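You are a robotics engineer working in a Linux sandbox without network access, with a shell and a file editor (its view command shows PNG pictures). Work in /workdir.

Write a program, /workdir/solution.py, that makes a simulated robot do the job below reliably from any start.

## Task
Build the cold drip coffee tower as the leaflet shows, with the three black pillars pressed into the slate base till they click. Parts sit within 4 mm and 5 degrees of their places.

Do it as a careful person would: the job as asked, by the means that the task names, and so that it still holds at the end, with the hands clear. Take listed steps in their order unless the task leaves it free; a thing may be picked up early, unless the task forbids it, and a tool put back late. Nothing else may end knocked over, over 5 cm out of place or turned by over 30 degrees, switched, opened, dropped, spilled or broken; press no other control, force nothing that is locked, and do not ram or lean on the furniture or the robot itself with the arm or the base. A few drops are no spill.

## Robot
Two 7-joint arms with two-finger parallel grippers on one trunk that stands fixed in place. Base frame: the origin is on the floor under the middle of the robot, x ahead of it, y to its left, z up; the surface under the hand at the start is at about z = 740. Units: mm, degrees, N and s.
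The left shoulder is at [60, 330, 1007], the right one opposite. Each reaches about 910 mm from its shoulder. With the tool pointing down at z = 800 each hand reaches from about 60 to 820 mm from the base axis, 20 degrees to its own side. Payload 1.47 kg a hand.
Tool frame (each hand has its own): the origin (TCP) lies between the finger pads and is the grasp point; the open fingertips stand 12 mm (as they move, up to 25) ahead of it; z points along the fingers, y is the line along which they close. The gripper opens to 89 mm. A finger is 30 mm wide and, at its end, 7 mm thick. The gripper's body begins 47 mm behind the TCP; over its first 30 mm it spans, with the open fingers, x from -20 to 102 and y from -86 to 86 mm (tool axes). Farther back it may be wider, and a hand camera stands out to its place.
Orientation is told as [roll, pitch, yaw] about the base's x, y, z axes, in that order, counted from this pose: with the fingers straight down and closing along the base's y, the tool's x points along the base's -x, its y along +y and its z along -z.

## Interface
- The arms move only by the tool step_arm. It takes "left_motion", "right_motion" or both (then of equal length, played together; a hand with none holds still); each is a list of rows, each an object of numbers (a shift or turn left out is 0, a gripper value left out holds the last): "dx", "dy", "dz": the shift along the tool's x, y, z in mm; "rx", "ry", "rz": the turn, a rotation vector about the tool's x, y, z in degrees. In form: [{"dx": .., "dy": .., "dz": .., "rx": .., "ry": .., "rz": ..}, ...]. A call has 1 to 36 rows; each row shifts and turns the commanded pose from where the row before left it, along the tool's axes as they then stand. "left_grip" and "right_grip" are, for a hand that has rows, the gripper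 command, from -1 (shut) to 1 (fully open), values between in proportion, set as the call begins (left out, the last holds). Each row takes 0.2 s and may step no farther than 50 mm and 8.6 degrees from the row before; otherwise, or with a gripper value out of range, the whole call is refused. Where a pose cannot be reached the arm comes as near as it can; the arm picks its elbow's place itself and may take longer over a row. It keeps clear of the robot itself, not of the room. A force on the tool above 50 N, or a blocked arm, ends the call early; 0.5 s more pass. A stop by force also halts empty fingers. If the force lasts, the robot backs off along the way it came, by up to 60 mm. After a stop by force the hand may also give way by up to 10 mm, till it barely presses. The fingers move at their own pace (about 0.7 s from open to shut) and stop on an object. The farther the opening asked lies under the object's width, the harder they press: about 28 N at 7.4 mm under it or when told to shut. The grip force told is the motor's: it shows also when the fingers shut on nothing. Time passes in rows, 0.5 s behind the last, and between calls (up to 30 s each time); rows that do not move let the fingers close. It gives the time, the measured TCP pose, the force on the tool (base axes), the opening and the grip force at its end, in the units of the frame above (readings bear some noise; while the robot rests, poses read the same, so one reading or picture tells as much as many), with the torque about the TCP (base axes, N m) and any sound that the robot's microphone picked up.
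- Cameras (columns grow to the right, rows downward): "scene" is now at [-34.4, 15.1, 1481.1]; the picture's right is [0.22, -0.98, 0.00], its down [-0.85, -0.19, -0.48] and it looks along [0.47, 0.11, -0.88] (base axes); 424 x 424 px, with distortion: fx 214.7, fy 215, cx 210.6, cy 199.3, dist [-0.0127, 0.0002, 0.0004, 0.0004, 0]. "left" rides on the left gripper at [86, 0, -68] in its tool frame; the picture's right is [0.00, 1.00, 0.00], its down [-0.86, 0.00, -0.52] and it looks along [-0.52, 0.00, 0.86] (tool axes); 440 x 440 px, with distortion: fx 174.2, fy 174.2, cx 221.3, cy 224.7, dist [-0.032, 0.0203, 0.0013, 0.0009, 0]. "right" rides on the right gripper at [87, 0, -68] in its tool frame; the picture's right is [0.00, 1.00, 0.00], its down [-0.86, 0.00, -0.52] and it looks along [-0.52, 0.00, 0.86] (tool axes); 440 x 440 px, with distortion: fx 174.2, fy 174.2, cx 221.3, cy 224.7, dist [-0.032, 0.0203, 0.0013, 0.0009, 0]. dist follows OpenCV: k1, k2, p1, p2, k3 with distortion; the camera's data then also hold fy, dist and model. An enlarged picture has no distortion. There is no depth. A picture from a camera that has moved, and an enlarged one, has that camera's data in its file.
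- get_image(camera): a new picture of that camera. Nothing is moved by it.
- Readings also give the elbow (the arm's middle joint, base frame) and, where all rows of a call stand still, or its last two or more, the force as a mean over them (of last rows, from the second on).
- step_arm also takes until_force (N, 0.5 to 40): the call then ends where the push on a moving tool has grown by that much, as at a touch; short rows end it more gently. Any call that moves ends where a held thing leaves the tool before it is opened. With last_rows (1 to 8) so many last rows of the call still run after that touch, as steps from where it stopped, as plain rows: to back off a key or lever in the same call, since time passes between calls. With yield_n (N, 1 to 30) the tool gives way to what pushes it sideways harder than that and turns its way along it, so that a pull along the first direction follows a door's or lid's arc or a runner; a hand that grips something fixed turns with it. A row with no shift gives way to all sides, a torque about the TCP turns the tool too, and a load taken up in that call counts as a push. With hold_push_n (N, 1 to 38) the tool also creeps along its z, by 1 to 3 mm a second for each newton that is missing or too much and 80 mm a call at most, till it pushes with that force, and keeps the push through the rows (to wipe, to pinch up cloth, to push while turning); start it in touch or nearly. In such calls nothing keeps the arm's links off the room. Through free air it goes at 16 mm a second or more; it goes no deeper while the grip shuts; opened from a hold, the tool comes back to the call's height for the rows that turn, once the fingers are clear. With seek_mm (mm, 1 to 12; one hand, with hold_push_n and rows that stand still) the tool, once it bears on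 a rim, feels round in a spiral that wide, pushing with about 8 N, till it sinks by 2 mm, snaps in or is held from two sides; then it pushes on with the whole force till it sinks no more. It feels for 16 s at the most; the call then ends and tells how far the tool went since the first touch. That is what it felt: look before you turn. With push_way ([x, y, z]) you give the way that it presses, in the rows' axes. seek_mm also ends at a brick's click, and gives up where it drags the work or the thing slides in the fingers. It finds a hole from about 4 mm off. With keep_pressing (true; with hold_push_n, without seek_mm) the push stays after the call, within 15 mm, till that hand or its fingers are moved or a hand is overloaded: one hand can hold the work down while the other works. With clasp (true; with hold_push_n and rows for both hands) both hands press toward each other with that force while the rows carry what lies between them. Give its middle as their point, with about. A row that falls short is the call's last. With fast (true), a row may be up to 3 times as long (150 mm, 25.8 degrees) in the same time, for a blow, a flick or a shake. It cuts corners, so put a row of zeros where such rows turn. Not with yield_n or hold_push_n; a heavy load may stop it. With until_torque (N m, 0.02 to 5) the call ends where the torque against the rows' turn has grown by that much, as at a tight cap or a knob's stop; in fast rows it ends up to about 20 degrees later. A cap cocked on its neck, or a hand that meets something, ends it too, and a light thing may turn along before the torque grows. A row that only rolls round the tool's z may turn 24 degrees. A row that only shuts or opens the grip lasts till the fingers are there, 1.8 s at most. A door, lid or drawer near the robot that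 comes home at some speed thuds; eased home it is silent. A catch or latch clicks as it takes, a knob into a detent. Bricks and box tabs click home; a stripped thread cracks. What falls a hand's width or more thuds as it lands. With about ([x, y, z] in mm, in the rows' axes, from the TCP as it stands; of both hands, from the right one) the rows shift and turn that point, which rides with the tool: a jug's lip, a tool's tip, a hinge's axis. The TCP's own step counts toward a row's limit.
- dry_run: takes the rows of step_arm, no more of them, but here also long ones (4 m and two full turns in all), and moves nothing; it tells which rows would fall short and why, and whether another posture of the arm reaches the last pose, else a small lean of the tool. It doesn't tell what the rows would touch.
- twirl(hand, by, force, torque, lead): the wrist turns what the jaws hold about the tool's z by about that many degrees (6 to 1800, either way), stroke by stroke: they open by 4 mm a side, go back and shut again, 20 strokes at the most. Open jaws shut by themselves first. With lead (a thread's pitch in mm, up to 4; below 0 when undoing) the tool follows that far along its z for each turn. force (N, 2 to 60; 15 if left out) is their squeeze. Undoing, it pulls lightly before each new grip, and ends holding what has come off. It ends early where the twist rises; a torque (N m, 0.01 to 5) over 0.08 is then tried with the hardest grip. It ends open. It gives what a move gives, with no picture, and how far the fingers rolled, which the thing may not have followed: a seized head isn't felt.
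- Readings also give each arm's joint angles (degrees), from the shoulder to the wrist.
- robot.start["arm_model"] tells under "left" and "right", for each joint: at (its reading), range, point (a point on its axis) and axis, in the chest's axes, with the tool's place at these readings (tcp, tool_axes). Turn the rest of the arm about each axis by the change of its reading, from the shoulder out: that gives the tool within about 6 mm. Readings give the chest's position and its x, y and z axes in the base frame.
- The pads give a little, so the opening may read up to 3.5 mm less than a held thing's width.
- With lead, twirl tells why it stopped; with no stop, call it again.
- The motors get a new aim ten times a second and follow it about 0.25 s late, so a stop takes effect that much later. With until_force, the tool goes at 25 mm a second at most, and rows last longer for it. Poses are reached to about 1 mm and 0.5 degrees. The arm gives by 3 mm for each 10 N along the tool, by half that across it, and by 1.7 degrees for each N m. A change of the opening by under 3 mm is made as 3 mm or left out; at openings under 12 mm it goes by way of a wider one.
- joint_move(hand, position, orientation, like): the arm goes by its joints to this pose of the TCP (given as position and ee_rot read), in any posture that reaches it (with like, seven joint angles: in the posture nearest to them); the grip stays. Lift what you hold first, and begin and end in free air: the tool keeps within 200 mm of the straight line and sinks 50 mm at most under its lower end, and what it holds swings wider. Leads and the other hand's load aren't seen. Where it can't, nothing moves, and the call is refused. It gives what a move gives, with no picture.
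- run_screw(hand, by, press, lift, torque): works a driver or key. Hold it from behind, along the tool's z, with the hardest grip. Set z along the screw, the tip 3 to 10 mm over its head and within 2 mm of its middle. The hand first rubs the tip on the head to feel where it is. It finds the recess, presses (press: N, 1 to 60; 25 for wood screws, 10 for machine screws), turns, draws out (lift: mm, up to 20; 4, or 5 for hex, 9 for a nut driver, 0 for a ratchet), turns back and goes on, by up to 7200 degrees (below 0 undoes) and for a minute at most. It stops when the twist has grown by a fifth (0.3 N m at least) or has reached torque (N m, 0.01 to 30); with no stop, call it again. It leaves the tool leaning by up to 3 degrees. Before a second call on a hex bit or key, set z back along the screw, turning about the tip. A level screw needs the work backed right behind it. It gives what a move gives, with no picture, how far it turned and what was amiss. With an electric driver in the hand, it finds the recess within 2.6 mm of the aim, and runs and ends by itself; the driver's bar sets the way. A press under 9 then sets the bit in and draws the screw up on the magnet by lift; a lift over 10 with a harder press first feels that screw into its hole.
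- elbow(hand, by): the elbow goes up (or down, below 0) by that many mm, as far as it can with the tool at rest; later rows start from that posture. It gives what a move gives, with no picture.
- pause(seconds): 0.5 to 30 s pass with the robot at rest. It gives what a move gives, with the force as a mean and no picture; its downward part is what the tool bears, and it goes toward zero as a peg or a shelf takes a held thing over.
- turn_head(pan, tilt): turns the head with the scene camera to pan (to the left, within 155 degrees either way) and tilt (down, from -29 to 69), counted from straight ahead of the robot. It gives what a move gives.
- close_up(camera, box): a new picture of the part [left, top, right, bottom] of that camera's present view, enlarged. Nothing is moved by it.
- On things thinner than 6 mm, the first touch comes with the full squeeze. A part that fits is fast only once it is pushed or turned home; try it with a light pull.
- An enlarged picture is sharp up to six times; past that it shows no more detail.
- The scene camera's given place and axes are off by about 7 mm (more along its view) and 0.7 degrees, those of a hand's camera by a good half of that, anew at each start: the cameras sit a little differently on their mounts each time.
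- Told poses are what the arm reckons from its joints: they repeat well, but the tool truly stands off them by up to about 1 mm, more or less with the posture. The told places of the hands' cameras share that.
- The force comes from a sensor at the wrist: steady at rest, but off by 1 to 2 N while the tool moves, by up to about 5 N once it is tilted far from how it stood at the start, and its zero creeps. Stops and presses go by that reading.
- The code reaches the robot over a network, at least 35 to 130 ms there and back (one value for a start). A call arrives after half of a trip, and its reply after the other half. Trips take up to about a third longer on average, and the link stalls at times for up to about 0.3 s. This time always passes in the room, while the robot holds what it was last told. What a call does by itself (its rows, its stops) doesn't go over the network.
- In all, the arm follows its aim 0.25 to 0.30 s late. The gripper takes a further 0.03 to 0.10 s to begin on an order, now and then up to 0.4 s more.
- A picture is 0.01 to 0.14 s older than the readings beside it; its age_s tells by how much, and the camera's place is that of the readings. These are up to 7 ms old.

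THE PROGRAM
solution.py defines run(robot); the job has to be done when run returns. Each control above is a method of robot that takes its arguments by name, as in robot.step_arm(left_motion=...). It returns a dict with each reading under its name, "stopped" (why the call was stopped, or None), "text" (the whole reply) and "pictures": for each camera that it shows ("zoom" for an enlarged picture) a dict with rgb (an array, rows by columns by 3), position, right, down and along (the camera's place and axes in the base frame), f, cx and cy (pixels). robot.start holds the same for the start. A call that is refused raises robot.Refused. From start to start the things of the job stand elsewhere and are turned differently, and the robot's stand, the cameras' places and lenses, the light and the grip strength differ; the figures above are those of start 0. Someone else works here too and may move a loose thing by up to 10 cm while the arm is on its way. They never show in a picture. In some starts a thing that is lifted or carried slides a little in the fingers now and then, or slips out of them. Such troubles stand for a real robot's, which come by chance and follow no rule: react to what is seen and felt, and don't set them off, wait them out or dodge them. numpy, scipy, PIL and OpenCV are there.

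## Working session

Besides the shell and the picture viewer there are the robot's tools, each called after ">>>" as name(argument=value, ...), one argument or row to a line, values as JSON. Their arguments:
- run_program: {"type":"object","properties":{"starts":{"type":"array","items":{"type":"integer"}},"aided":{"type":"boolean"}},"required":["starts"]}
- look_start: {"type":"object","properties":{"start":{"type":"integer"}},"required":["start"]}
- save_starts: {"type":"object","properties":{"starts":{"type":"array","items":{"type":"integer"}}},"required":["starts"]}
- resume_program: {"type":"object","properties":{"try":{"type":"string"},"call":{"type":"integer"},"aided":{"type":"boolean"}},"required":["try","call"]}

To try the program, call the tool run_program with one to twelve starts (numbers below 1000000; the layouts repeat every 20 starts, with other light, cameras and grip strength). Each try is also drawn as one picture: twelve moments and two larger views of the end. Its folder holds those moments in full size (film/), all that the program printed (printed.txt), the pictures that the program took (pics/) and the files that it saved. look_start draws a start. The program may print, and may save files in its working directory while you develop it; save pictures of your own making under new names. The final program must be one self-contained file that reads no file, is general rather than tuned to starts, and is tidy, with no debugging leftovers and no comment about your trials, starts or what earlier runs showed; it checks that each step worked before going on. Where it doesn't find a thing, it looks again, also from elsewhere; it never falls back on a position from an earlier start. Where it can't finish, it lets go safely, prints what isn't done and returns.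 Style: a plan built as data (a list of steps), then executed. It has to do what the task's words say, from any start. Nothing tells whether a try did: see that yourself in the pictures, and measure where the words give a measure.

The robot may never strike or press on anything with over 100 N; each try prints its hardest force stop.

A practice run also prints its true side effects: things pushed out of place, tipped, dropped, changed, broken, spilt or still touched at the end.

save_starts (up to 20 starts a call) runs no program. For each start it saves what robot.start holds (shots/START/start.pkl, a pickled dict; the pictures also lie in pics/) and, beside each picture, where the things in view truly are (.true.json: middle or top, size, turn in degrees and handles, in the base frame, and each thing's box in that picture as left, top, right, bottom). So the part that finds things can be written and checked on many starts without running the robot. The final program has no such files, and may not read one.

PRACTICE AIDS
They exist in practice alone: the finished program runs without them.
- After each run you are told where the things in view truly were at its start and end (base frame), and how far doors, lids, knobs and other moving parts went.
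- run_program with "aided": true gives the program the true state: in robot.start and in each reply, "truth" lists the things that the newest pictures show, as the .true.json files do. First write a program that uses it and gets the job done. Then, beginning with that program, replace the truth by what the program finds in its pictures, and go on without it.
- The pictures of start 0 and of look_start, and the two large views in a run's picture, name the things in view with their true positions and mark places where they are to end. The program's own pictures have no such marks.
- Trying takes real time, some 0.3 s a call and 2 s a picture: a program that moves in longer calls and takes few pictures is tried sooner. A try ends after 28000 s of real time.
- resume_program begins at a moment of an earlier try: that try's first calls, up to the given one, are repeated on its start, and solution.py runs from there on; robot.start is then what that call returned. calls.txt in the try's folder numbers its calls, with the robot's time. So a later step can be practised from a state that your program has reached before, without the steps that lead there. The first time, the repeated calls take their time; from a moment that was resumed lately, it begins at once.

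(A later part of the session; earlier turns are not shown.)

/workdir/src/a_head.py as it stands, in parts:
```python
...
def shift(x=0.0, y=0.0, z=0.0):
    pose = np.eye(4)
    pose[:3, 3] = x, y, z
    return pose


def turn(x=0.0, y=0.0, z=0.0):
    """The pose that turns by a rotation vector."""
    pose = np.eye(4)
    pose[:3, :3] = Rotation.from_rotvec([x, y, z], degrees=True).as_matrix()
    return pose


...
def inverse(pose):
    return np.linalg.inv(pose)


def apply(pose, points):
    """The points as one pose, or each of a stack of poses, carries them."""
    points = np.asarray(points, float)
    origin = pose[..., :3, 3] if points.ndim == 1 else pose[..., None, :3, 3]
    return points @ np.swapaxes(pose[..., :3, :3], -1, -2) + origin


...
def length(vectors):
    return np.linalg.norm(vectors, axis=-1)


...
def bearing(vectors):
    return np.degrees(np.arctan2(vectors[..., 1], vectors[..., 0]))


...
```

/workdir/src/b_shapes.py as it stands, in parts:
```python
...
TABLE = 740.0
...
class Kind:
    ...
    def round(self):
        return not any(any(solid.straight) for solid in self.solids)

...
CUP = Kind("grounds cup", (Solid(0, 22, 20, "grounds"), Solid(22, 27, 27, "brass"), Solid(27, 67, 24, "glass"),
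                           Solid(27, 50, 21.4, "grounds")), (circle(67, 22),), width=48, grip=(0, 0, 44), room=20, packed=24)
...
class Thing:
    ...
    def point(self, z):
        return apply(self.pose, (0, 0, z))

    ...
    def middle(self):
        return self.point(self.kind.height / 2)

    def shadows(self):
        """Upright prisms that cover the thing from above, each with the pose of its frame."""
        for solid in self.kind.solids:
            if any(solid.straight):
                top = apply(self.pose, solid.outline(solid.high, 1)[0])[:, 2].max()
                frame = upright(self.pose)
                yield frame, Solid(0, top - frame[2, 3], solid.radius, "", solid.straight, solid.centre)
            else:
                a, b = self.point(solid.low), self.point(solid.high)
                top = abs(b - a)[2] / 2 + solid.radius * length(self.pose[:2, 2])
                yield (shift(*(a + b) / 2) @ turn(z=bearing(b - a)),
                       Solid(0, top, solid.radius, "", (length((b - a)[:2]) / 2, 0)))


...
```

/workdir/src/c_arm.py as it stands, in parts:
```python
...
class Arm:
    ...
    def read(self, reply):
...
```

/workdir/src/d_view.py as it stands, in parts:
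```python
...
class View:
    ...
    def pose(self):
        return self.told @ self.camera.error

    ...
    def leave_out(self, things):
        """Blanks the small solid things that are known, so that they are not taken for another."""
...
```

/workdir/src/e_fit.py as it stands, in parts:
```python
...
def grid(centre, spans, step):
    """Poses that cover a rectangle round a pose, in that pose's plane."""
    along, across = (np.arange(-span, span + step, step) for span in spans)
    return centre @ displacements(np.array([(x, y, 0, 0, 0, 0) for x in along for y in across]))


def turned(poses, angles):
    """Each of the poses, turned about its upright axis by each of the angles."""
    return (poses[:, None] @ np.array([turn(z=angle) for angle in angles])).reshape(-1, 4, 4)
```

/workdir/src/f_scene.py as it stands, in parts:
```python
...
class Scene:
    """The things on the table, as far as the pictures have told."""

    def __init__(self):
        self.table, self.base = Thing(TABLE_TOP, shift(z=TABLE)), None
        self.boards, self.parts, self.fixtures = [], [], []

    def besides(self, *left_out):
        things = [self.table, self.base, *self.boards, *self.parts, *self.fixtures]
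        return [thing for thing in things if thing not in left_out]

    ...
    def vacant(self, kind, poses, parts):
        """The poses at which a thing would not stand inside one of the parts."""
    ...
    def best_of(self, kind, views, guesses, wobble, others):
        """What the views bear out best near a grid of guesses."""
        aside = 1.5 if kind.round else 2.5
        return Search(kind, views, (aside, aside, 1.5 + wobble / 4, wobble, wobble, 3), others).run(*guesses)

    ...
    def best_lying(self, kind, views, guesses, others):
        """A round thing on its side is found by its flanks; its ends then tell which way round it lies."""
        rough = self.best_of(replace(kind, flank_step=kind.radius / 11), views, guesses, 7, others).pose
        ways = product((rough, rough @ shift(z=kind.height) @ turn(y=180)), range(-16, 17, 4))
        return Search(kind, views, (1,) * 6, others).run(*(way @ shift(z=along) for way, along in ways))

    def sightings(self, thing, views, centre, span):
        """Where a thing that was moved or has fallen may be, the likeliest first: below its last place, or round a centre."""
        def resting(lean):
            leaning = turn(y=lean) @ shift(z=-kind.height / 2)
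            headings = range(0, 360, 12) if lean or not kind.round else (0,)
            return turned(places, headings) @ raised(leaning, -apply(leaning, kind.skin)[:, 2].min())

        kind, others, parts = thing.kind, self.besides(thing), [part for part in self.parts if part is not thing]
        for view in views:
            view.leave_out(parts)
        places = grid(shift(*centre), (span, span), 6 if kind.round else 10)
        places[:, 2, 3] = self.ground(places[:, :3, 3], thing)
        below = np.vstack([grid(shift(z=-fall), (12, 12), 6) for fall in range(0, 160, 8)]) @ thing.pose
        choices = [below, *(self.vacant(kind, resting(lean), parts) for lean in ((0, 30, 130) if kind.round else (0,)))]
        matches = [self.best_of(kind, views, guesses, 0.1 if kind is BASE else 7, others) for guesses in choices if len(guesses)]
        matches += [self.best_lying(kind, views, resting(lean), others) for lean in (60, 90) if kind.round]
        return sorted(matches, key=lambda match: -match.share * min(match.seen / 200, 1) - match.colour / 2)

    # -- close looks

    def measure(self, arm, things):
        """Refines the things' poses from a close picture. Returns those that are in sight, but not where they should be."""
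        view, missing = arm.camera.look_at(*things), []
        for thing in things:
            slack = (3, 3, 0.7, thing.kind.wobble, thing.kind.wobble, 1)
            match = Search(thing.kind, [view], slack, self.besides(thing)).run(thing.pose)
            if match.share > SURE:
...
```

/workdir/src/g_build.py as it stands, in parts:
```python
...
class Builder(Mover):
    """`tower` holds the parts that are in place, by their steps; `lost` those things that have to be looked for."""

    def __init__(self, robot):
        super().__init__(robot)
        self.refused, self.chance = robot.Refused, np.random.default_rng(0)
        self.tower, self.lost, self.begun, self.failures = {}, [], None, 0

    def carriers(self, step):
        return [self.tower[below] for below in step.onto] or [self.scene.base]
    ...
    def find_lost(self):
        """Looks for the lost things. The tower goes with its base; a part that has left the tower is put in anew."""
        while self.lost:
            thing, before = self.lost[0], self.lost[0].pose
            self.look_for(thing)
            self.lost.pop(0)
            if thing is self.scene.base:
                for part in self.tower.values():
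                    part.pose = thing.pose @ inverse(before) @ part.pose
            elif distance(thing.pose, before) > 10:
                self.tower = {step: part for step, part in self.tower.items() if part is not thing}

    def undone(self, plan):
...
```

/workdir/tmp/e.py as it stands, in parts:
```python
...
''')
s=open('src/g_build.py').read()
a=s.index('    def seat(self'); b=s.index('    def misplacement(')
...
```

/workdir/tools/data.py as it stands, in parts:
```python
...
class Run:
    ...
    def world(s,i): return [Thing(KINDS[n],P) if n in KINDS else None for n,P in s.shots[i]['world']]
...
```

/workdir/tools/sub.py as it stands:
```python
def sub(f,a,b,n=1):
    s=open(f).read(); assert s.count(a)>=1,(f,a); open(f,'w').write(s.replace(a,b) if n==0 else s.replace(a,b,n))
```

```bash
cd /workdir && for s in 1020 1030; do echo == $s; grep -v '^  #' runs/018_start$s/log.txt | sed -n '/INJECT move grounds/,/CARRY_OUT drip/p' | cut -c1-170 | head -60; done; cat tools/shots.py
```

```text
== 1020
INJECT move grounds cup [47. 17.]
CARRY_OUT grounds cup 
    chose right lean 12 at [ 581. -170.  798.] tilt 0
    see[50] grounds cup share 0.13 n249 col 0.05 moved [-5.1 -0.8  0. ] tilt 0.1 err [42.5 17.7  0.5] ttilt 0 0s
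FAILURE in fetch the grounds cup is not where it was
BACK_OFF 
LOOK_FOR grounds cup 
    see[52] grounds cup share 0.17 n308 col 0.02 at [ 586.5 -177.4  780.4] tilt 6.6 err [ 53.5  11.6 -16.6] ttilt 0 3s
    see[52] grounds cup share 0.41 n526 col 0.34 at [ 533.6 -187.   819.3] tilt 7.5 err [ 0.6  2.  22.3] ttilt 0 4s
    see[52] grounds cup share 0.37 n537 col 0.42 at [ 536.  -189.   821.2] tilt 28.0 err [ 3.   0.  24.2] ttilt 0 9s
    see[52] grounds cup share 0.30 n383 col 0.33 at [ 533.9 -186.5  821.5] tilt 142.2 err [ 0.9  2.5 24.5] ttilt 0 9s
    see[52] grounds cup share 0.31 n576 col 0.36 at [ 529.8 -184.4  819.1] tilt 46.7 err [-3.2  4.6 22.1] ttilt 0 9s
    see[52] grounds cup share 0.32 n556 col 0.36 at [ 529.8 -184.2  819.3] tilt 46.5 err [-3.2  4.8 22.3] ttilt 0 1s
    see[52] grounds cup share 0.23 n613 col 0.36 at [ 523.2 -180.   810.3] tilt 81.7 err [-9.8  9.  13.3] ttilt 0 10s
    see[52] grounds cup share 0.23 n589 col 0.36 at [ 523.3 -179.9  810.1] tilt 81.6 err [-9.7  9.1 13.1] ttilt 0 1s
    see[54] grounds cup share 0.15 n6 col 0.04 at [ 586.7 -176.5  733.5] tilt 0.9 err [ 53.7  12.5 -63.5] ttilt 0 3s
    see[54] grounds cup share 0.43 n509 col 0.42 at [ 533.9 -187.8  815.8] tilt 1.1 err [ 0.9  1.2 18.8] ttilt 0 3s
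    see[54] grounds cup share 0.31 n518 col 0.39 at [ 534.9 -188.3  821.9] tilt 16.4 err [ 1.9  0.7 24.9] ttilt 0 5s
    see[54] grounds cup share 0.17 n394 col 0.40 at [ 537.7 -190.9  821.5] tilt 142.4 err [ 4.7 -1.9 24.5] ttilt 0 5s
    see[54] grounds cup share 0.19 n603 col 0.39 at [ 536.5 -189.6  814.1] tilt 62.0 err [ 3.5 -0.6 17.1] ttilt 0 6s
    see[54] grounds cup share 0.20 n579 col 0.39 at [ 536.6 -189.6  813.7] tilt 62.1 err [ 3.6 -0.6 16.7] ttilt 0 1s
    see[54] grounds cup share 0.24 n612 col 0.33 at [ 534.1 -182.2  808.7] tilt 77.1 err [ 1.1  6.8 11.7] ttilt 0 5s
    see[54] grounds cup share 0.24 n585 col 0.33 at [ 534.1 -182.2  808.4] tilt 77.1 err [ 1.1  6.8 11.4] ttilt 0 1s
CARRY_OUT grounds cup 
    chose right lean 12 at [ 534. -188.  820.] tilt 0
    see[55] grounds cup share 0.27 n250 col 0.42 moved [ 1.6 -3.  -0.1] tilt 0.4 err [ 2.5 -1.8 22.4] ttilt 0 1s
FAILURE in fetch the grounds cup is not where it was
BACK_OFF 
LOOK_FOR grounds cup 
    see[57] grounds cup share 0.57 n530 col 0.54 at [ 533.9 -187.5  797.6] tilt 0.3 err [0.9 1.5 0.6] ttilt 0 3s
    see[57] grounds cup share 0.45 n523 col 0.42 at [ 533.5 -186.4  817.7] tilt 3.1 err [ 0.5  2.6 20.7] ttilt 0 4s
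    see[57] grounds cup share 0.36 n535 col 0.44 at [ 536.  -190.7  820.6] tilt 20.3 err [ 3.  -1.7 23.6] ttilt 0 9s
    see[57] grounds cup share 0.24 n401 col 0.44 at [ 535.7 -192.5  820. ] tilt 142.9 err [ 2.7 -3.5 23. ] ttilt 0 9s
    see[57] grounds cup share 0.29 n582 col 0.31 at [ 534.9 -187.5  814.8] tilt 45.8 err [ 1.9  1.5 17.8] ttilt 0 9s
    see[57] grounds cup share 0.27 n553 col 0.45 at [ 531.6 -176.3  803.3] tilt 45.0 err [-1.4 12.7  6.3] ttilt 0 1s
    see[57] grounds cup share 0.29 n614 col 0.40 at [ 535.3 -181.9  809.4] tilt 76.9 err [ 2.3  7.1 12.4] ttilt 0 9s
    see[57] grounds cup share 0.28 n592 col 0.39 at [ 535.2 -181.9  809.2] tilt 76.9 err [ 2.2  7.1 12.2] ttilt 0 1s
    see[59] grounds cup share 0.63 n478 col 0.56 at [ 533.6 -187.8  796.8] tilt 0.2 err [ 0.6  1.2 -0.2] ttilt 0 4s
    see[59] grounds cup share 0.39 n496 col 0.38 at [ 533.7 -187.7  815.7] tilt 1.9 err [ 0.7  1.3 18.7] ttilt 0 3s
    see[59] grounds cup share 0.31 n512 col 0.36 at [ 534.1 -187.1  817.9] tilt 16.7 err [ 1.1  1.9 20.9] ttilt 0 5s
    see[59] grounds cup share 0.17 n394 col 0.28 at [ 534.  -188.4  823.9] tilt 141.9 err [ 1.   0.6 26.9] ttilt 0 5s
    see[59] grounds cup share 0.21 n576 col 0.32 at [ 533.3 -189.1  814.8] tilt 49.0 err [ 0.3 -0.1 17.8] ttilt 0 5s
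    see[59] grounds cup share 0.21 n556 col 0.32 at [ 533.3 -189.3  814.8] tilt 49.0 err [ 0.3 -0.3 17.8] ttilt 0 1s
    see[59] grounds cup share 0.24 n605 col 0.37 at [ 534.6 -181.7  807. ] tilt 75.6 err [ 1.6  7.3 10. ] ttilt 0 5s
    see[59] grounds cup share 0.24 n581 col 0.37 at [ 534.5 -181.8  806.7] tilt 75.5 err [1.5 7.2 9.7] ttilt 0 1s
CARRY_OUT grounds cup 
    chose right lean 12 at [ 534. -188.  798.] tilt 0
    see[60] grounds cup share 0.53 n231 col 0.44 moved [-0.5 -0.5 -0.2] tilt 0.1 err [0.1 0.8 0.3] ttilt 0 0s
    load[61] grounds cup moved [ 0.   0.7 -0.4] tilt 0.6 err [ 0.5  1.5 -0.3] ttilt 1
    see[62] walnut deck share 0.68 n140 col 0.55 moved [1.2 2.1 0. ] tilt 0.2 err [-0.   1.7  0.8] ttilt 0 0s
    load[63] grounds cup moved [-0.3  1.   0.2] tilt 0.6 err [-0.3  1.8 -0.4] ttilt 0
LOWER right  
    see[64] grounds cup share 0.54 n231 col 0.59 moved [ 0.2 -0.3 -0.1] tilt 0.3 err [-0.3  1.7  0. ] ttilt 0 0s
    misplaced 0.5
    chose right lean 12 at [ 495. -113.  761.] tilt 0
INJECT move drip screen [ -6. -34.]
CARRY_OUT drip screen 
== 1030
INJECT move grounds cup [-16. -62.]
CARRY_OUT grounds cup 
    chose right lean 12 at [ 621. -297.  798.] tilt 0
    see[56] grounds cup share 0.04 n248 col 0.27 moved [-3.8 -3.2 -0.1] tilt 0.1 err [-18.9 -65.4   0.4] ttilt 0 1s
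FAILURE in fetch the grounds cup is not where it was
BACK_OFF 
LOOK_FOR grounds cup 
    see[58] grounds cup share 0.08 n262 col 0.06 at [ 632.8 -296.9  725.4] tilt 2.5 err [ -3.2 -61.9 -71.6] ttilt 0 3s
    see[58] grounds cup share 0.45 n521 col 0.53 at [ 634.1 -235.5  815.5] tilt 2.5 err [-1.9 -0.5 18.5] ttilt 0 4s
    see[58] grounds cup share 0.38 n525 col 0.43 at [ 637.2 -234.2  822.2] tilt 16.6 err [ 1.2  0.8 25.2] ttilt 0 9s
    see[58] grounds cup share 0.33 n346 col 0.46 at [ 636.6 -236.   821. ] tilt 144.0 err [ 0.6 -1.  24. ] ttilt 0 9s
    see[58] grounds cup share 0.34 n562 col 0.47 at [ 636.8 -233.4  814.5] tilt 44.5 err [ 0.8  1.6 17.5] ttilt 0 9s
    see[58] grounds cup share 0.36 n542 col 0.57 at [ 637.  -231.5  811.2] tilt 43.4 err [ 1.   3.5 14.2] ttilt 0 1s
    see[58] grounds cup share 0.30 n612 col 0.49 at [ 637.1 -236.8  813.1] tilt 85.2 err [ 1.1 -1.8 16.1] ttilt 0 10s
    see[58] grounds cup share 0.30 n588 col 0.48 at [ 637.2 -236.8  813.1] tilt 85.2 err [ 1.2 -1.8 16.1] ttilt 0 1s
    see[60] grounds cup share 0.09 n302 col 0.25 at [ 609.  -297.8  740.1] tilt 2.0 err [-27.  -62.8 -56.9] ttilt 0 4s
    see[60] grounds cup share 0.42 n505 col 0.48 at [ 636.6 -234.9  816.1] tilt 0.9 err [ 0.6  0.1 19.1] ttilt 0 3s
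    see[60] grounds cup share 0.31 n517 col 0.49 at [ 637.7 -235.6  821.4] tilt 18.6 err [ 1.7 -0.6 24.4] ttilt 0 5s
    see[60] grounds cup share 0.18 n380 col 0.42 at [ 636.  -234.8  823. ] tilt 143.2 err [-0.   0.2 26. ] ttilt 0 5s
    see[60] grounds cup share 0.19 n597 col 0.43 at [ 640.2 -235.2  817. ] tilt 60.0 err [ 4.2 -0.2 20. ] ttilt 0 5s
    see[60] grounds cup share 0.18 n575 col 0.44 at [ 640.2 -235.   817. ] tilt 60.1 err [ 4.2  0.  20. ] ttilt 0 1s
    see[60] grounds cup share 0.27 n608 col 0.48 at [ 636.5 -229.3  806.9] tilt 76.0 err [0.5 5.7 9.9] ttilt 0 5s
    see[60] grounds cup share 0.27 n582 col 0.48 at [ 636.5 -229.3  806.7] tilt 75.9 err [0.5 5.7 9.7] ttilt 0 1s
CARRY_OUT grounds cup 
    chose right lean 12 at [ 637. -235.  820.] tilt 0
    see[61] grounds cup share 0.27 n250 col 0.45 moved [-2.2  3.7 -0.1] tilt 0.2 err [-1.6  3.8 22.4] ttilt 0 0s
FAILURE in fetch the grounds cup is not where it was
BACK_OFF 
LOOK_FOR grounds cup 
    see[63] grounds cup share 0.59 n531 col 0.71 at [ 637.1 -235.   797.7] tilt 0.3 err [1.1 0.  0.7] ttilt 0 3s
    see[63] grounds cup share 0.48 n521 col 0.61 at [ 636.7 -233.6  816.8] tilt 4.4 err [ 0.7  1.4 19.8] ttilt 0 3s
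    see[63] grounds cup share 0.40 n542 col 0.50 at [ 637.9 -236.5  822.3] tilt 17.5 err [ 1.9 -1.5 25.3] ttilt 0 9s
    see[63] grounds cup share 0.25 n405 col 0.57 at [ 638.1 -239.7  820.3] tilt 141.7 err [ 2.1 -4.7 23.3] ttilt 0 9s
    see[63] grounds cup share 0.30 n581 col 0.48 at [ 638. -235.  815.] tilt 45.9 err [ 2. -0. 18.] ttilt 0 9s
    see[63] grounds cup share 0.30 n553 col 0.55 at [ 636.9 -223.3  803. ] tilt 44.8 err [ 0.9 11.7  6. ] ttilt 0 1s
    see[63] grounds cup share 0.29 n613 col 0.52 at [ 637.7 -229.2  808.4] tilt 76.4 err [ 1.7  5.8 11.4] ttilt 0 9s
    see[63] grounds cup share 0.29 n591 col 0.52 at [ 637.7 -229.3  807.9] tilt 76.3 err [ 1.7  5.7 10.9] ttilt 0 1s
    see[65] grounds cup share 0.65 n478 col 0.67 at [ 636.5 -234.9  797.1] tilt 0.1 err [0.5 0.1 0.1] ttilt 0 3s
    see[65] grounds cup share 0.39 n497 col 0.46 at [ 637.  -234.3  816.5] tilt 4.1 err [ 1.   0.7 19.5] ttilt 0 3s
    see[65] grounds cup share 0.29 n517 col 0.46 at [ 637.5 -234.8  820.4] tilt 19.1 err [ 1.5  0.2 23.4] ttilt 0 5s
    see[65] grounds cup share 0.19 n376 col 0.39 at [ 636.4 -234.5  824. ] tilt 142.4 err [ 0.4  0.5 27. ] ttilt 0 5s
    see[65] grounds cup share 0.20 n598 col 0.45 at [ 639.  -234.9  817.3] tilt 61.9 err [ 3.   0.1 20.3] ttilt 0 5s
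    see[65] grounds cup share 0.20 n576 col 0.44 at [ 639.1 -235.   817.4] tilt 61.8 err [ 3.1 -0.  20.4] ttilt 0 1s
    see[65] grounds cup share 0.18 n560 col 0.43 at [ 636.8 -235.   807.9] tilt 89.4 err [ 0.8  0.  10.9] ttilt 0 5s
    see[65] grounds cup share 0.18 n538 col 0.43 at [ 636.8 -235.1  807.7] tilt 89.4 err [ 0.8 -0.1 10.7] ttilt 0 1s
CARRY_OUT grounds cup 
    chose right lean 12 at [ 637. -235.  798.] tilt 0
    see[66] grounds cup share 0.53 n250 col 0.43 moved [-0.1  0.  -0. ] tilt 0.1 err [0.4 0.2 0.5] ttilt 0 0s
    load[67] grounds cup moved [ 0.1  0.1 -0.2] tilt 0.3 err [ 0.6 -0.2  0.2] ttilt 0
    see[68] walnut deck share 0.70 n146 col 0.79 moved [-0.3 -0.9 -0.2] tilt 0.1 err [ 0.7 -0.6  0.9] ttilt 0 0s
    load[69] grounds cup moved [ 0.8 -1.1  0.1] tilt 0.1 err [ 0.8 -0.1 -0.5] ttilt 0
LOWER right  
    see[70] grounds cup share 0.56 n232 col 0.51 moved [-0.4  0.4  0. ] tilt 0.2 err [-0.3 -0.3 -0.3] ttilt 0 0s
    misplaced 2.0
CARRY_OUT drip screen 
"""python3 tools/shots.py RUN COLS SIZE idx... : montage of kept shots"""
import sys,pickle,cv2,numpy as np
d=pickle.load(open(f'/workdir/runs/{sys.argv[1]}/data.pkl','rb'))['shots']; cols,S=int(sys.argv[2]),int(sys.argv[3])
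idx=[i for a in sys.argv[4:] for i in (range(*map(int,a.split(':'))) if ':' in a else [int(a)])]
ims=[]
for i in idx:
    if i>=len(d): continue
    im=cv2.resize(d[i]['pic']['rgb'],(S,S),interpolation=cv2.INTER_AREA); cv2.putText(im,f"{i} {d[i]['tag']} f{d[i]['pic']['f']:.0f}",(2,12),0,0.45,(0,255,0),1); ims.append(im)
while len(ims)%cols: ims.append(ims[0]*0)
cv2.imwrite('/workdir/tmp/m.png',np.vstack([np.hstack(ims[i:i+cols]) for i in range(0,len(ims),cols)])[...,::-1])
```

```bash
cd /workdir && cat tools/data.py; cat tmp/v4.py; cat tools/sub.py; cat tools/build.py; cat tools/brief.sh
```

```text
"""Offline access to kept shots, with the current sources."""
import sys,glob,pickle,json,os,time,types
os.environ['OMP_NUM_THREADS']='1'; os.environ['OPENBLAS_NUM_THREADS']='1'
for f in sorted(glob.glob('/workdir/src/*.py')): exec(compile(open(f).read(),f,'exec'))
cv2.setNumThreads(1)
np.set_printoptions(suppress=True,precision=2,linewidth=200)
src=open('/workdir/tmp/dev_log.py').read()
exec(src[src.index('KINDS ='):src.index('class Spy')]); exec(src[src.index('def truth_pose'):src.index('SHOTS = []')])
log=lambda *a:None
RUNS=['011_start0']+[f'012_start{n}' for n in (21,42,66,87,109,133,156,179)]
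class Run:
    def __init__(s,name):
        s.name=name; d=pickle.load(open(f'/workdir/runs/{name}/data.pkl','rb')); s.shots,s.calls,s.start=d['shots'],d['calls'],d['start']
        s.arms={k:Arm(s,k) for k in ('left','right')}; s.cams={k:a.camera for k,a in s.arms.items()}
        if os.path.exists(f'/workdir/tmp/cal_{name}.pkl'):
            for k,e in pickle.load(open(f'/workdir/tmp/cal_{name}.pkl','rb')).items(): s.cams[k].error=e
    def view(s,i):
        h=s.shots[i]
        if 'error' in h and not os.path.exists(f'/workdir/tmp/cal_{s.name}.pkl'): s.cams[h['side']].error=[g for g in s.shots if g['side']==h['side']][-1]['error']
        h=s.shots[i]; s.arms[h['side']].opening=h['opening']; pic=dict(h['pic'])
        if 'dist' in pic:
            K=np.array([[pic['f'],0,pic['cx']],[0,pic['f'],pic['cy']],[0,0,1]]); pic['rgb']=cv2.undistort(pic['rgb'],K,np.array(pic['dist']))
        return View(s.cams[h['side']],pic)
    def world(s,i): return [Thing(KINDS[n],P) if n in KINDS else None for n,P in s.shots[i]['world']]
    def truth(s,i,kind,near):
        c=[(distance(truth_pose(t),near),truth_pose(t),t) for t in s.shots[i]['truth'] if t['name']==kind.name]
        return min(c,key=lambda x:x[0]) if c else (999,near,None)
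    def tagged(s,tag,side=None): return [i for i,h in enumerate(s.shots) if h['tag']==tag and side in (None,h['side'])]
def draw(view,items,others=(),label='',S=2):
    im=cv2.resize(view.rgb.astype(np.uint8),None,fx=S,fy=S,interpolation=cv2.INTER_CUBIC)
    im=(255*(im/255.)**0.7).astype(np.uint8)
    for kind,pose in items:
        pt,px,nm,sh=(e[0] for e in view.contours(kind,pose[None])); sh=sh&view.in_sight(pt,others)
        m=view.edge_match(px,nm,1.5)
        for p,v in zip(px[sh],m[sh]): cv2.circle(im,(int((p.real+.5)*S*4-2),int((p.imag+.5)*S*4-2)),3*S,(0,255,0) if v>.4 else (255,0,0),-1,cv2.LINE_AA,2)
    cv2.putText(im,label,(3,13*S),0,0.42*S,(255,255,0),S); return im
def sheet(ims,cols,S=None,out='/workdir/tmp/m.png'):
    ims=[cv2.resize(i,(S,S),interpolation=cv2.INTER_AREA) if S else i for i in ims]
    while len(ims)%cols: ims.append(ims[0]*0)
    cv2.imwrite(out,np.vstack([np.hstack(ims[i:i+cols]) for i in range(0,len(ims),cols)])[...,::-1])
"""regression for sightings on recorded look_for pairs"""
exec(open('tools/data.py').read())
import re
CASES={'a':[('016_start19',(75,77,79,81,83,59,61,17,19)),('016_start18',(17,19,148,115,160))],'b':[('016_start15',(16,18,27,29,55,57,72,74,83,85,106,108,190,284)),('016_start14',(64,260))]}[sys.argv[1]]
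for name,idx in CASES:
    R=Run(name); L=open(f'/workdir/runs/{name}/log.txt').read()
    for i in idx:
        kind=KINDS[re.search(rf'see\[{i}\] (.*?) share',L)[1]]
        views=[R.view(i-1),R.view(i)]; W=R.world(i); S=Scene(); S.base=W[0]; S.boards=W[1:3]; S.parts=W[3:]
        T=[x for h in R.shots[i-1:i+3] for x in h['truth'] if x['name']==kind.name]
        mid=lambda k,P: apply(P,(0,15.5*(k is DECK),k.height/2))
        t=max((p for p in S.parts if p.kind is kind),key=lambda p:min([length(mid(kind,p.pose)-x['centre']) for x in T]+[999]))
        v=views[0]; z=complex(len(v.rgb)/2,len(v.rgb)/2); d=v.pose[:3,:3]@[((z-v.centre)/v.focal).real,((z-v.centre)/v.focal).imag,1]
        span=130 if distance(v.pose,shift(*v.pose[:2,3],770))>300 else 36
        T2=[x for x in T if min([length(mid(kind,p.pose)-x['centre']) for p in S.parts if p is not t and p.kind is kind]+[99])>10]
        c=v.pose[:3,3]+d*(770-v.pose[2,3])/d[2]
        if span==36 and T2 and length((c-T2[0]['centre'])[:2])<70: c=np.array(T2[0]['centre'])+(11,-8,0)
        t0=time.time(); ms=S.sightings(t,views,c,span)
        print(name[4:],i,kind.name,span,[(round(float(m.share),2),round(float(m.colour),2),int(min([length(mid(kind,m.pose)-x['centre']) for x in T2]+[999])),round(float(tilt(m.pose)))) for m in ms[:3]],round(time.time()-t0),flush=True)
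def sub(f,a,b,n=1):
    s=open(f).read(); assert s.count(a)>=1,(f,a); open(f,'w').write(s.replace(a,b) if n==0 else s.replace(a,b,n))
import sys,glob
text='\n\n'.join(open(f).read().strip('\n')+'\n' for f in sorted(glob.glob('/workdir/src/*.py')))
for f in sys.argv[1:]: text+='\n\n'+open(f).read()
open('/workdir/solution.py','w').write(text)
compile(text,'solution.py','exec')
print(len(text.split('\n')),'lines')
#!/bin/bash
grep -v "^  #\|^PARK\|^PUT\|^LET_GO\|^INSERT" $1/log.txt | cut -c1-${2:-170}
```

```bash
cd /workdir && python3 tools/shots.py 018_start1025 3 400 47 49 50 51 52 55; nproc; free -g
```

```text
2
               total        used        free      shared  buff/cache   available
Mem:               3           0           3           0           0           3
Swap:              0           0           0
```

View /workdir/tmp/m.png

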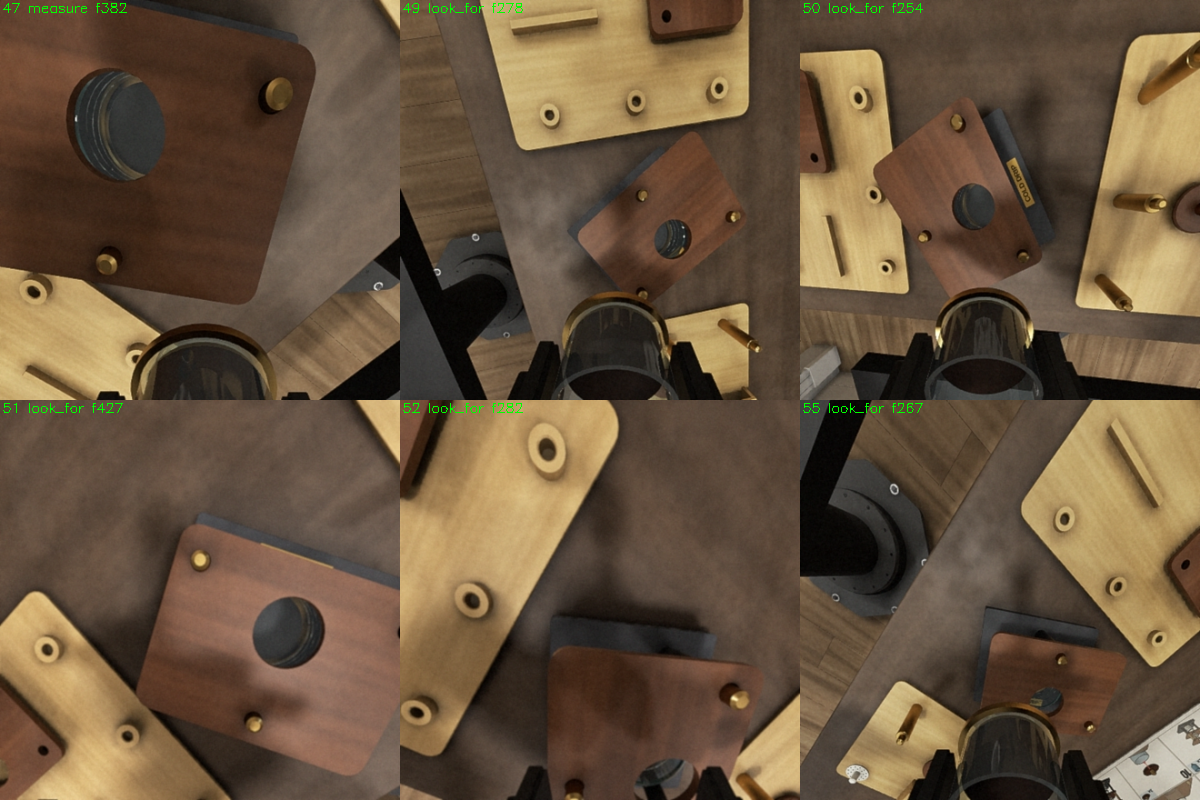

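```bash
cd /workdir
python3 - <<'E'
exec(open('tools/sub.py').read())
sub('src/b_shapes.py','''    def shadows(self):''','''    def with_riders(self, riders):
        """Its kind together with the things that stand on it."""
        def gathered(shapes):
            return tuple(replace(shape, low=shape.low + z, high=shape.high + z, centre=tuple(np.add(shape.centre, (x, y))))
                         for thing, (x, y, z) in places.items() for shape in shapes(thing.kind))

        places = {thing: apply(inverse(self.pose), thing.point(0)) for thing in (self, *riders)}
        return replace(self.kind, solids=gathered(lambda kind: kind.solids), marks=gathered(lambda kind: kind.marks))

    def shadows(self):''')
s=open('src/f_scene.py').read()
a=s.index('    def sightings'); b=s.index('    # -- close looks')
s=s[:a]+'''    def sightings(self, thing, views, centre, span):
        """Where a thing that was moved or has fallen may be, the likeliest first: below its last place, or round
        a centre. The base is looked for together with the tower, which hides much of it."""
        def resting(lean, levels):
            leaning = turn(y=lean) @ shift(z=-kind.height / 2)
            places[:, 2, 3] = levels - apply(leaning, kind.skin)[:, 2].min()
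            return self.vacant(kind, turned(places, range(0, 360, 12) if lean or not kind.round else (0,)) @ leaning, parts)

        riders = list(self.tower.values()) if thing is self.base else []
        kind, others = thing.with_riders(riders) if riders else thing.kind, self.besides(thing, *riders)
        parts = [part for part in self.parts if part in others]
        for view in views:
            view.leave_out(parts)
        places = grid(shift(*centre), (span, span), 6 if kind.round else 10)
        ground = self.ground(places[:, :3, 3], thing, *riders)
        choices = [resting(0, TABLE + kind.packed)]
        if thing is not self.base:
            choices += [resting(lean, ground) for lean in ((0, 30, 130) if kind.round else (0,))]
            choices += [np.vstack([grid(shift(z=-fall), (12, 12), 6) for fall in range(0, 160, 8)]) @ thing.pose]
        wobble = kind.wobble if thing is self.base else 7
        matches = [self.best_of(kind, views, guesses, wobble, others) for guesses in choices if len(guesses)]
        matches += [self.best_lying(kind, views, resting(lean, ground), others) for lean in (60, 90) if kind.round]
        return sorted(matches, key=lambda match: -match.share * min(match.seen / 200, 1) - match.colour / 2)

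'''+s[b:]
s=s.replace('''    """The things on the table, as far as the pictures have told."""''','''    """The things on the table, as far as the pictures have told. `tower` holds the parts in place, by their steps."""''')
s=s.replace("self.boards, self.parts, self.fixtures = [], [], []","self.boards, self.parts, self.fixtures, self.tower = [], [], [], {}")
open('src/f_scene.py','w').write(s)
sub('src/g_build.py','''    """`tower` holds the parts that are in place, by their steps; `lost` those things that have to be looked for."""''','''    """Carries out steps. `lost` holds the things that have to be looked for, `begun` the part last reached for."""''')
sub('src/g_build.py',"self.tower, self.lost, self.begun, self.failures = {}, [], None, 0","self.tower, self.lost, self.begun, self.failures = self.scene.tower, [], None, 0")
sub('src/g_build.py','''                self.tower = {step: part for step, part in self.tower.items() if part is not thing}
''','''                for step in [step for step, part in self.tower.items() if part is thing]:
                    del self.tower[step]
''')
E
cat > tmp/w1.py <<'E'
exec(open('tools/data.py').read())
R=Run('018_start1025')
for i,span in ((50,130),(52,36),(56,130),(58,36)):
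    views=[R.view(i-1),R.view(i)]; W=R.world(i); S=Scene(); S.base=W[0]; S.boards=W[1:3]; S.parts=W[3:]
    S.tower={k:p for k,p in enumerate(S.parts) if length((p.middle-S.base.middle)[:2])<80 and p.kind is not CUP}
    T=[t for t in R.shots[i]['truth']+R.shots[i-1]['truth']+R.shots[i-2]['truth'] if t['name']=='slate base']
    c=np.array([*S.base.middle[:2],770]) if span>100 else np.array([505,170,755])
    t0=time.time(); ms=S.sightings(S.base,views,c,span)
    print(i,len(S.tower),[(round(m.share,2),m.seen,round(m.colour,2),apply(m.pose,(0,7.5,15)).round(1),bearing(m.pose[:3,0]).round(1)) for m in ms],[(t['centre'],t['yaw']) for t in T[:1]],time.time()-t0)
for name,idx in (('018_start1020',((52,130),(54,36))),('018_start1030',((58,130),(60,36)))):
  R=Run(name)
  for i,span in idx:
    views=[R.view(i-1),R.view(i)]; W=R.world(i); S=Scene(); S.base=W[0]; S.boards=W[1:3]; S.parts=W[3:]
    t=[p for p in S.parts if p.kind is CUP][0]; T=[t for t in R.shots[i]['truth'] if t['name']==CUP.name][0]
    ms=S.sightings(t,views,np.array([*t.middle[:2],770]) if span>100 else np.add(T['centre'],(2,3,0)),span)
    print(name,i,[(round(m.share,2),round(m.colour,2),(Thing(CUP,m.pose).middle-T['centre']).round(1)) for m in ms[:2]])
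E
python3 tmp/w1.py
```

```text
50 5 [(np.float64(0.57), 612, np.float64(0.27), array([510.5, 173.6, 755.3]), np.float64(30.1))] [([510.0, 172.0, 755.0], 30.0)] 121.48216390609741
52 5 [(np.float64(0.56), 441, np.float64(0.19), array([509.8, 173.6, 755.7]), np.float64(30.0))] [([510.0, 172.0, 755.0], 30.0)] 44.43411159515381
56 5 [(np.float64(0.47), 622, np.float64(0.28), array([510.2, 172.9, 755.3]), np.float64(30.0))] [([510.0, 172.0, 755.0], 30.0)] 124.82941722869873
58 5 [(np.float64(0.6), 494, np.float64(0.21), array([510.6, 173.2, 754.9]), np.float64(30.0))] [([510.0, 172.0, 755.0], 30.0)] 40.151219844818115
018_start1020 52 [(np.float64(0.56), np.float64(0.48), array([ 0.8,  1.6, -0.6])), (np.float64(0.37), np.float64(0.42), array([ 3. ,  0. , 24.2]))]
018_start1020 54 [(np.float64(0.65), np.float64(0.59), array([0.8, 1.3, 0.1])), (np.float64(0.38), np.float64(0.45), array([ 0.8,  1.5, 17.3]))]
018_start1030 58 [(np.float64(0.53), np.float64(0.61), array([1.1, 0.1, 0.1])), (np.float64(0.45), np.float64(0.53), array([-1.9, -0.5, 18.5]))]
018_start1030 60 [(np.float64(0.66), np.float64(0.71), array([ 0.6, -0.1, -0. ])), (np.float64(0.4), np.float64(0.5), array([ 0.6,  0.3, 18.6]))]
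```

```bash
cd /workdir && python3 - <<'E'
exec(open('tools/sub.py').read())
sub('src/b_shapes.py','''        """Its kind together with the things that stand on it."""''','''        """Its kind together with the flat ones among the things that it bears."""''')
sub('src/b_shapes.py','''thing.point(0)) for thing in (self, *riders)}''','''thing.point(0)) for thing in (self, *riders) if not thing.kind.round}''')
E
sed -i 's/^for name,idx in .*/for name,idx in ():/' tmp/w1.py; python3 tmp/w1.py | sed 's/np.float64//g'
```

```text
50 5 [((0.59), 478, (0.32), array([510.5, 173.6, 755.5]), (30.0))] [([510.0, 172.0, 755.0], 30.0)] 16.257715702056885
52 5 [((0.59), 360, (0.27), array([509.9, 173.7, 755.8]), (29.9))] [([510.0, 172.0, 755.0], 30.0)] 5.644103288650513
56 5 [((0.46), 486, (0.31), array([510.3, 173. , 755.4]), (30.0))] [([510.0, 172.0, 755.0], 30.0)] 15.205811262130737
58 5 [((0.61), 360, (0.23), array([510.7, 173.3, 755. ]), (29.9))] [([510.0, 172.0, 755.0], 30.0)] 5.508670091629028
```

```bash
cd /workdir && (timeout 550 python3 tmp/v4.py a > tmp/v4a.txt 2>&1 &  timeout 550 python3 tmp/v4.py b > tmp/v4b.txt 2>&1; wait); cat tmp/v4a.txt tmp/v4b.txt
```

```text
start19 75 brass pillar 130 [(0.35, 0.42, 17, 130), (0.25, 0.55, 56, 13), (0.25, 0.55, 56, 13)] 34
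start19 77 brass pillar 36 [(0.43, 0.57, 0, 91), (0.24, 0.7, 46, 23), (0.29, 0.57, 18, 127)] 19
start19 79 brass pillar 36 [(0.44, 0.5, 1, 88), (0.37, 0.5, 21, 124), (0.36, 0.44, 32, 137)] 20
start19 81 brass pillar 130 [(0.41, 0.43, 33, 139), (0.37, 0.51, 25, 129), (0.3, 0.48, 48, 13)] 32
start19 83 brass pillar 36 [(0.24, 0.58, 25, 127), (0.26, 0.59, 16, 100), (0.26, 0.46, 33, 135)] 19
start19 59 drip screen 130 [(0.3, 0.8, 24, 64), (0.25, 0.83, 18, 76), (0.18, 0.83, 25, 26)] 16
start19 61 drip screen 36 [(0.55, 0.91, 1, 0), (0.55, 0.91, 1, 0), (0.33, 0.9, 4, 19)] 11
start19 17 glass beaker 130 [(0.46, 0.62, 2, 1), (0.46, 0.62, 2, 1), (0.46, 0.61, 1, 1)] 16
start19 19 glass beaker 36 [(0.5, 0.73, 1, 1), (0.5, 0.73, 1, 1), (0.5, 0.72, 1, 0)] 11
start18 17 glass beaker 130 [(0.6, 0.73, 2, 1), (0.58, 0.74, 1, 1), (0.55, 0.64, 9, 2)] 16
start18 19 glass beaker 36 [(0.64, 0.69, 0, 0), (0.59, 0.72, 1, 3), (0.6, 0.55, 15, 1)] 10
start18 148 black pillar 130 [(0.47, 0.24, 762, 2), (0.2, 0.43, 806, 14), (0.2, 0.42, 816, 14)] 54
start18 115 black pillar 130 [(0.45, 0.22, 757, 1), (0.2, 0.38, 816, 7), (0.16, 0.44, 806, 14)] 52
start18 160 black pillar 130 [(0.34, 0.22, 826, 137), (0.29, 0.23, 838, 33), (0.3, 0.21, 796, 11)] 53
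start15 16 glass beaker 130 [(0.53, 0.64, 3, 1), (0.53, 0.64, 3, 1), (0.5, 0.62, 9, 17)] 18
start15 18 glass beaker 36 [(0.57, 0.7, 1, 0), (0.57, 0.7, 1, 0), (0.37, 0.72, 9, 17)] 11
start15 27 black pillar 130 [(0.38, 0.61, 3, 85), (0.28, 0.53, 21, 111), (0.3, 0.4, 37, 143)] 56
start15 29 black pillar 36 [(0.43, 0.66, 1, 83), (0.27, 0.66, 15, 118), (0.24, 0.66, 31, 121)] 34
start15 55 walnut deck 130 [(0.71, 0.73, 1, 0), (0.71, 0.73, 1, 0), (0.71, 0.73, 1, 1)] 8
start15 57 walnut deck 36 [(0.75, 0.83, 1, 0), (0.75, 0.83, 1, 0), (0.75, 0.83, 1, 0)] 5
start15 72 drip screen 130 [(0.56, 0.9, 1, 0), (0.57, 0.89, 1, 0), (0.34, 0.85, 4, 26)] 17
start15 74 drip screen 130 [(0.53, 0.9, 2, 0), (0.53, 0.89, 2, 0), (0.3, 0.8, 5, 20)] 17
start15 83 brass pillar 130 [(0.48, 0.58, 2, 1), (0.49, 0.56, 1, 0), (0.21, 0.57, 14, 20)] 31
start15 85 brass pillar 130 [(0.5, 0.51, 2, 0), (0.51, 0.48, 2, 0), (0.37, 0.47, 16, 17)] 29
start15 106 walnut deck 130 [(0.71, 0.73, 0, 1), (0.71, 0.73, 0, 1), (0.7, 0.73, 0, 0)] 7
start15 108 walnut deck 36 [(0.76, 0.77, 0, 0), (0.76, 0.77, 0, 0), (0.75, 0.77, 0, 0)] 4
start15 190 water tank 130 [(0.35, 0.06, 775, 74), (0.41, 0.07, 806, 3), (0.21, 0.18, 774, 92)] 29
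start15 284 water tank 130 [(0.43, 0.14, 929, 59), (0.32, 0.06, 961, 119), (0.28, 0.07, 941, 96)] 28
start14 64 black pillar 130 [(0.34, 0.38, 874, 130), (0.3, 0.39, 880, 131), (0.3, 0.3, 910, 28)] 58
start14 260 black pillar 130 [(0.35, 0.38, 872, 132), (0.3, 0.4, 881, 136), (0.31, 0.3, 910, 28)] 53
```

```bash
cd /workdir && python3 - <<'E'
exec(open('tools/sub.py').read())
s=open('src/f_scene.py').read()
a=s.index('    def sightings'); b=s.index('    # -- close looks')
s=s[:a]+'''    def sightings(self, thing, views, centre, span):
        """Where a thing that was moved or has fallen may be, the likeliest first: below its last place, or round
        a centre. The base is looked for together with the tower, which hides much of it."""
        def resting(lean, levels):
            leaning = turn(y=lean) @ shift(z=-kind.height / 2)
            places[:, 2, 3] = levels - apply(leaning, kind.skin)[:, 2].min()
            return turned(places, range(0, 360, 12) if lean or not kind.round else (0,)) @ leaning

        riders = list(self.tower.values()) if thing is self.base else []
        kind, others = thing.with_riders(riders) if riders else thing.kind, self.besides(thing, *riders)
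        parts = [part for part in self.parts if part in others]
        for view in views:
            view.leave_out(parts)
        places = grid(shift(*centre), (span, span), 6 if kind.round else 10)
        if thing is self.base:
            return [self.best_of(kind, views, resting(0, TABLE), kind.wobble, others)]
        ground = self.ground(places[:, :3, 3], thing)
        choices = [resting(lean, ground) for lean in ((0, 30, 130) if kind.round else (0,))]
        choices = [self.vacant(kind, guesses, parts) for guesses in (resting(0, TABLE + kind.packed), *choices)]
        choices.append(np.vstack([grid(shift(z=-fall), (12, 12), 6) for fall in range(0, 160, 8)]) @ thing.pose)
        matches = [self.best_of(kind, views, guesses, 7, others) for guesses in choices if len(guesses)]
        matches += [self.best_lying(kind, views, resting(lean, ground), others) for lean in (60, 90) if kind.round]
        return sorted(matches, key=lambda match: -match.share * min(match.seen / 200, 1) - match.colour / 2)

'''+s[b:]
open('src/f_scene.py','w').write(s)
E
python3 tools/build.py; awk 'length>120{print FILENAME": "FNR": "length}' src/*.py; python3 -m pyflakes solution.py 2>&1 | head; python3 -m pycodestyle --version 2>&1 | head -1
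```

```text
1499 lines
src/b_shapes.py: 107: 128
src/b_shapes.py: 149: 130
src/b_shapes.py: 159: 124
src/b_shapes.py: 161: 125
src/b_shapes.py: 162: 130
src/b_shapes.py: 165: 124
src/b_shapes.py: 175: 121
src/b_shapes.py: 193: 123
src/b_shapes.py: 300: 124
src/b_shapes.py: 302: 126
src/b_shapes.py: 304: 127
src/c_arm.py: 97: 123
src/c_arm.py: 147: 122
src/d_view.py: 55: 121
src/d_view.py: 71: 128
src/d_view.py: 74: 128
src/e_fit.py: 16: 123
src/e_fit.py: 27: 132
src/e_fit.py: 46: 130
src/f_scene.py: 22: 124
src/f_scene.py: 41: 124
src/f_scene.py: 55: 132
src/f_scene.py: 61: 130
src/f_scene.py: 78: 127
src/f_scene.py: 79: 123
src/f_scene.py: 144: 124
src/f_scene.py: 163: 124
src/g_build.py: 104: 127
src/g_build.py: 107: 124
python3.13: No module named pyflakes
python3.13: No module named pycodestyle
```

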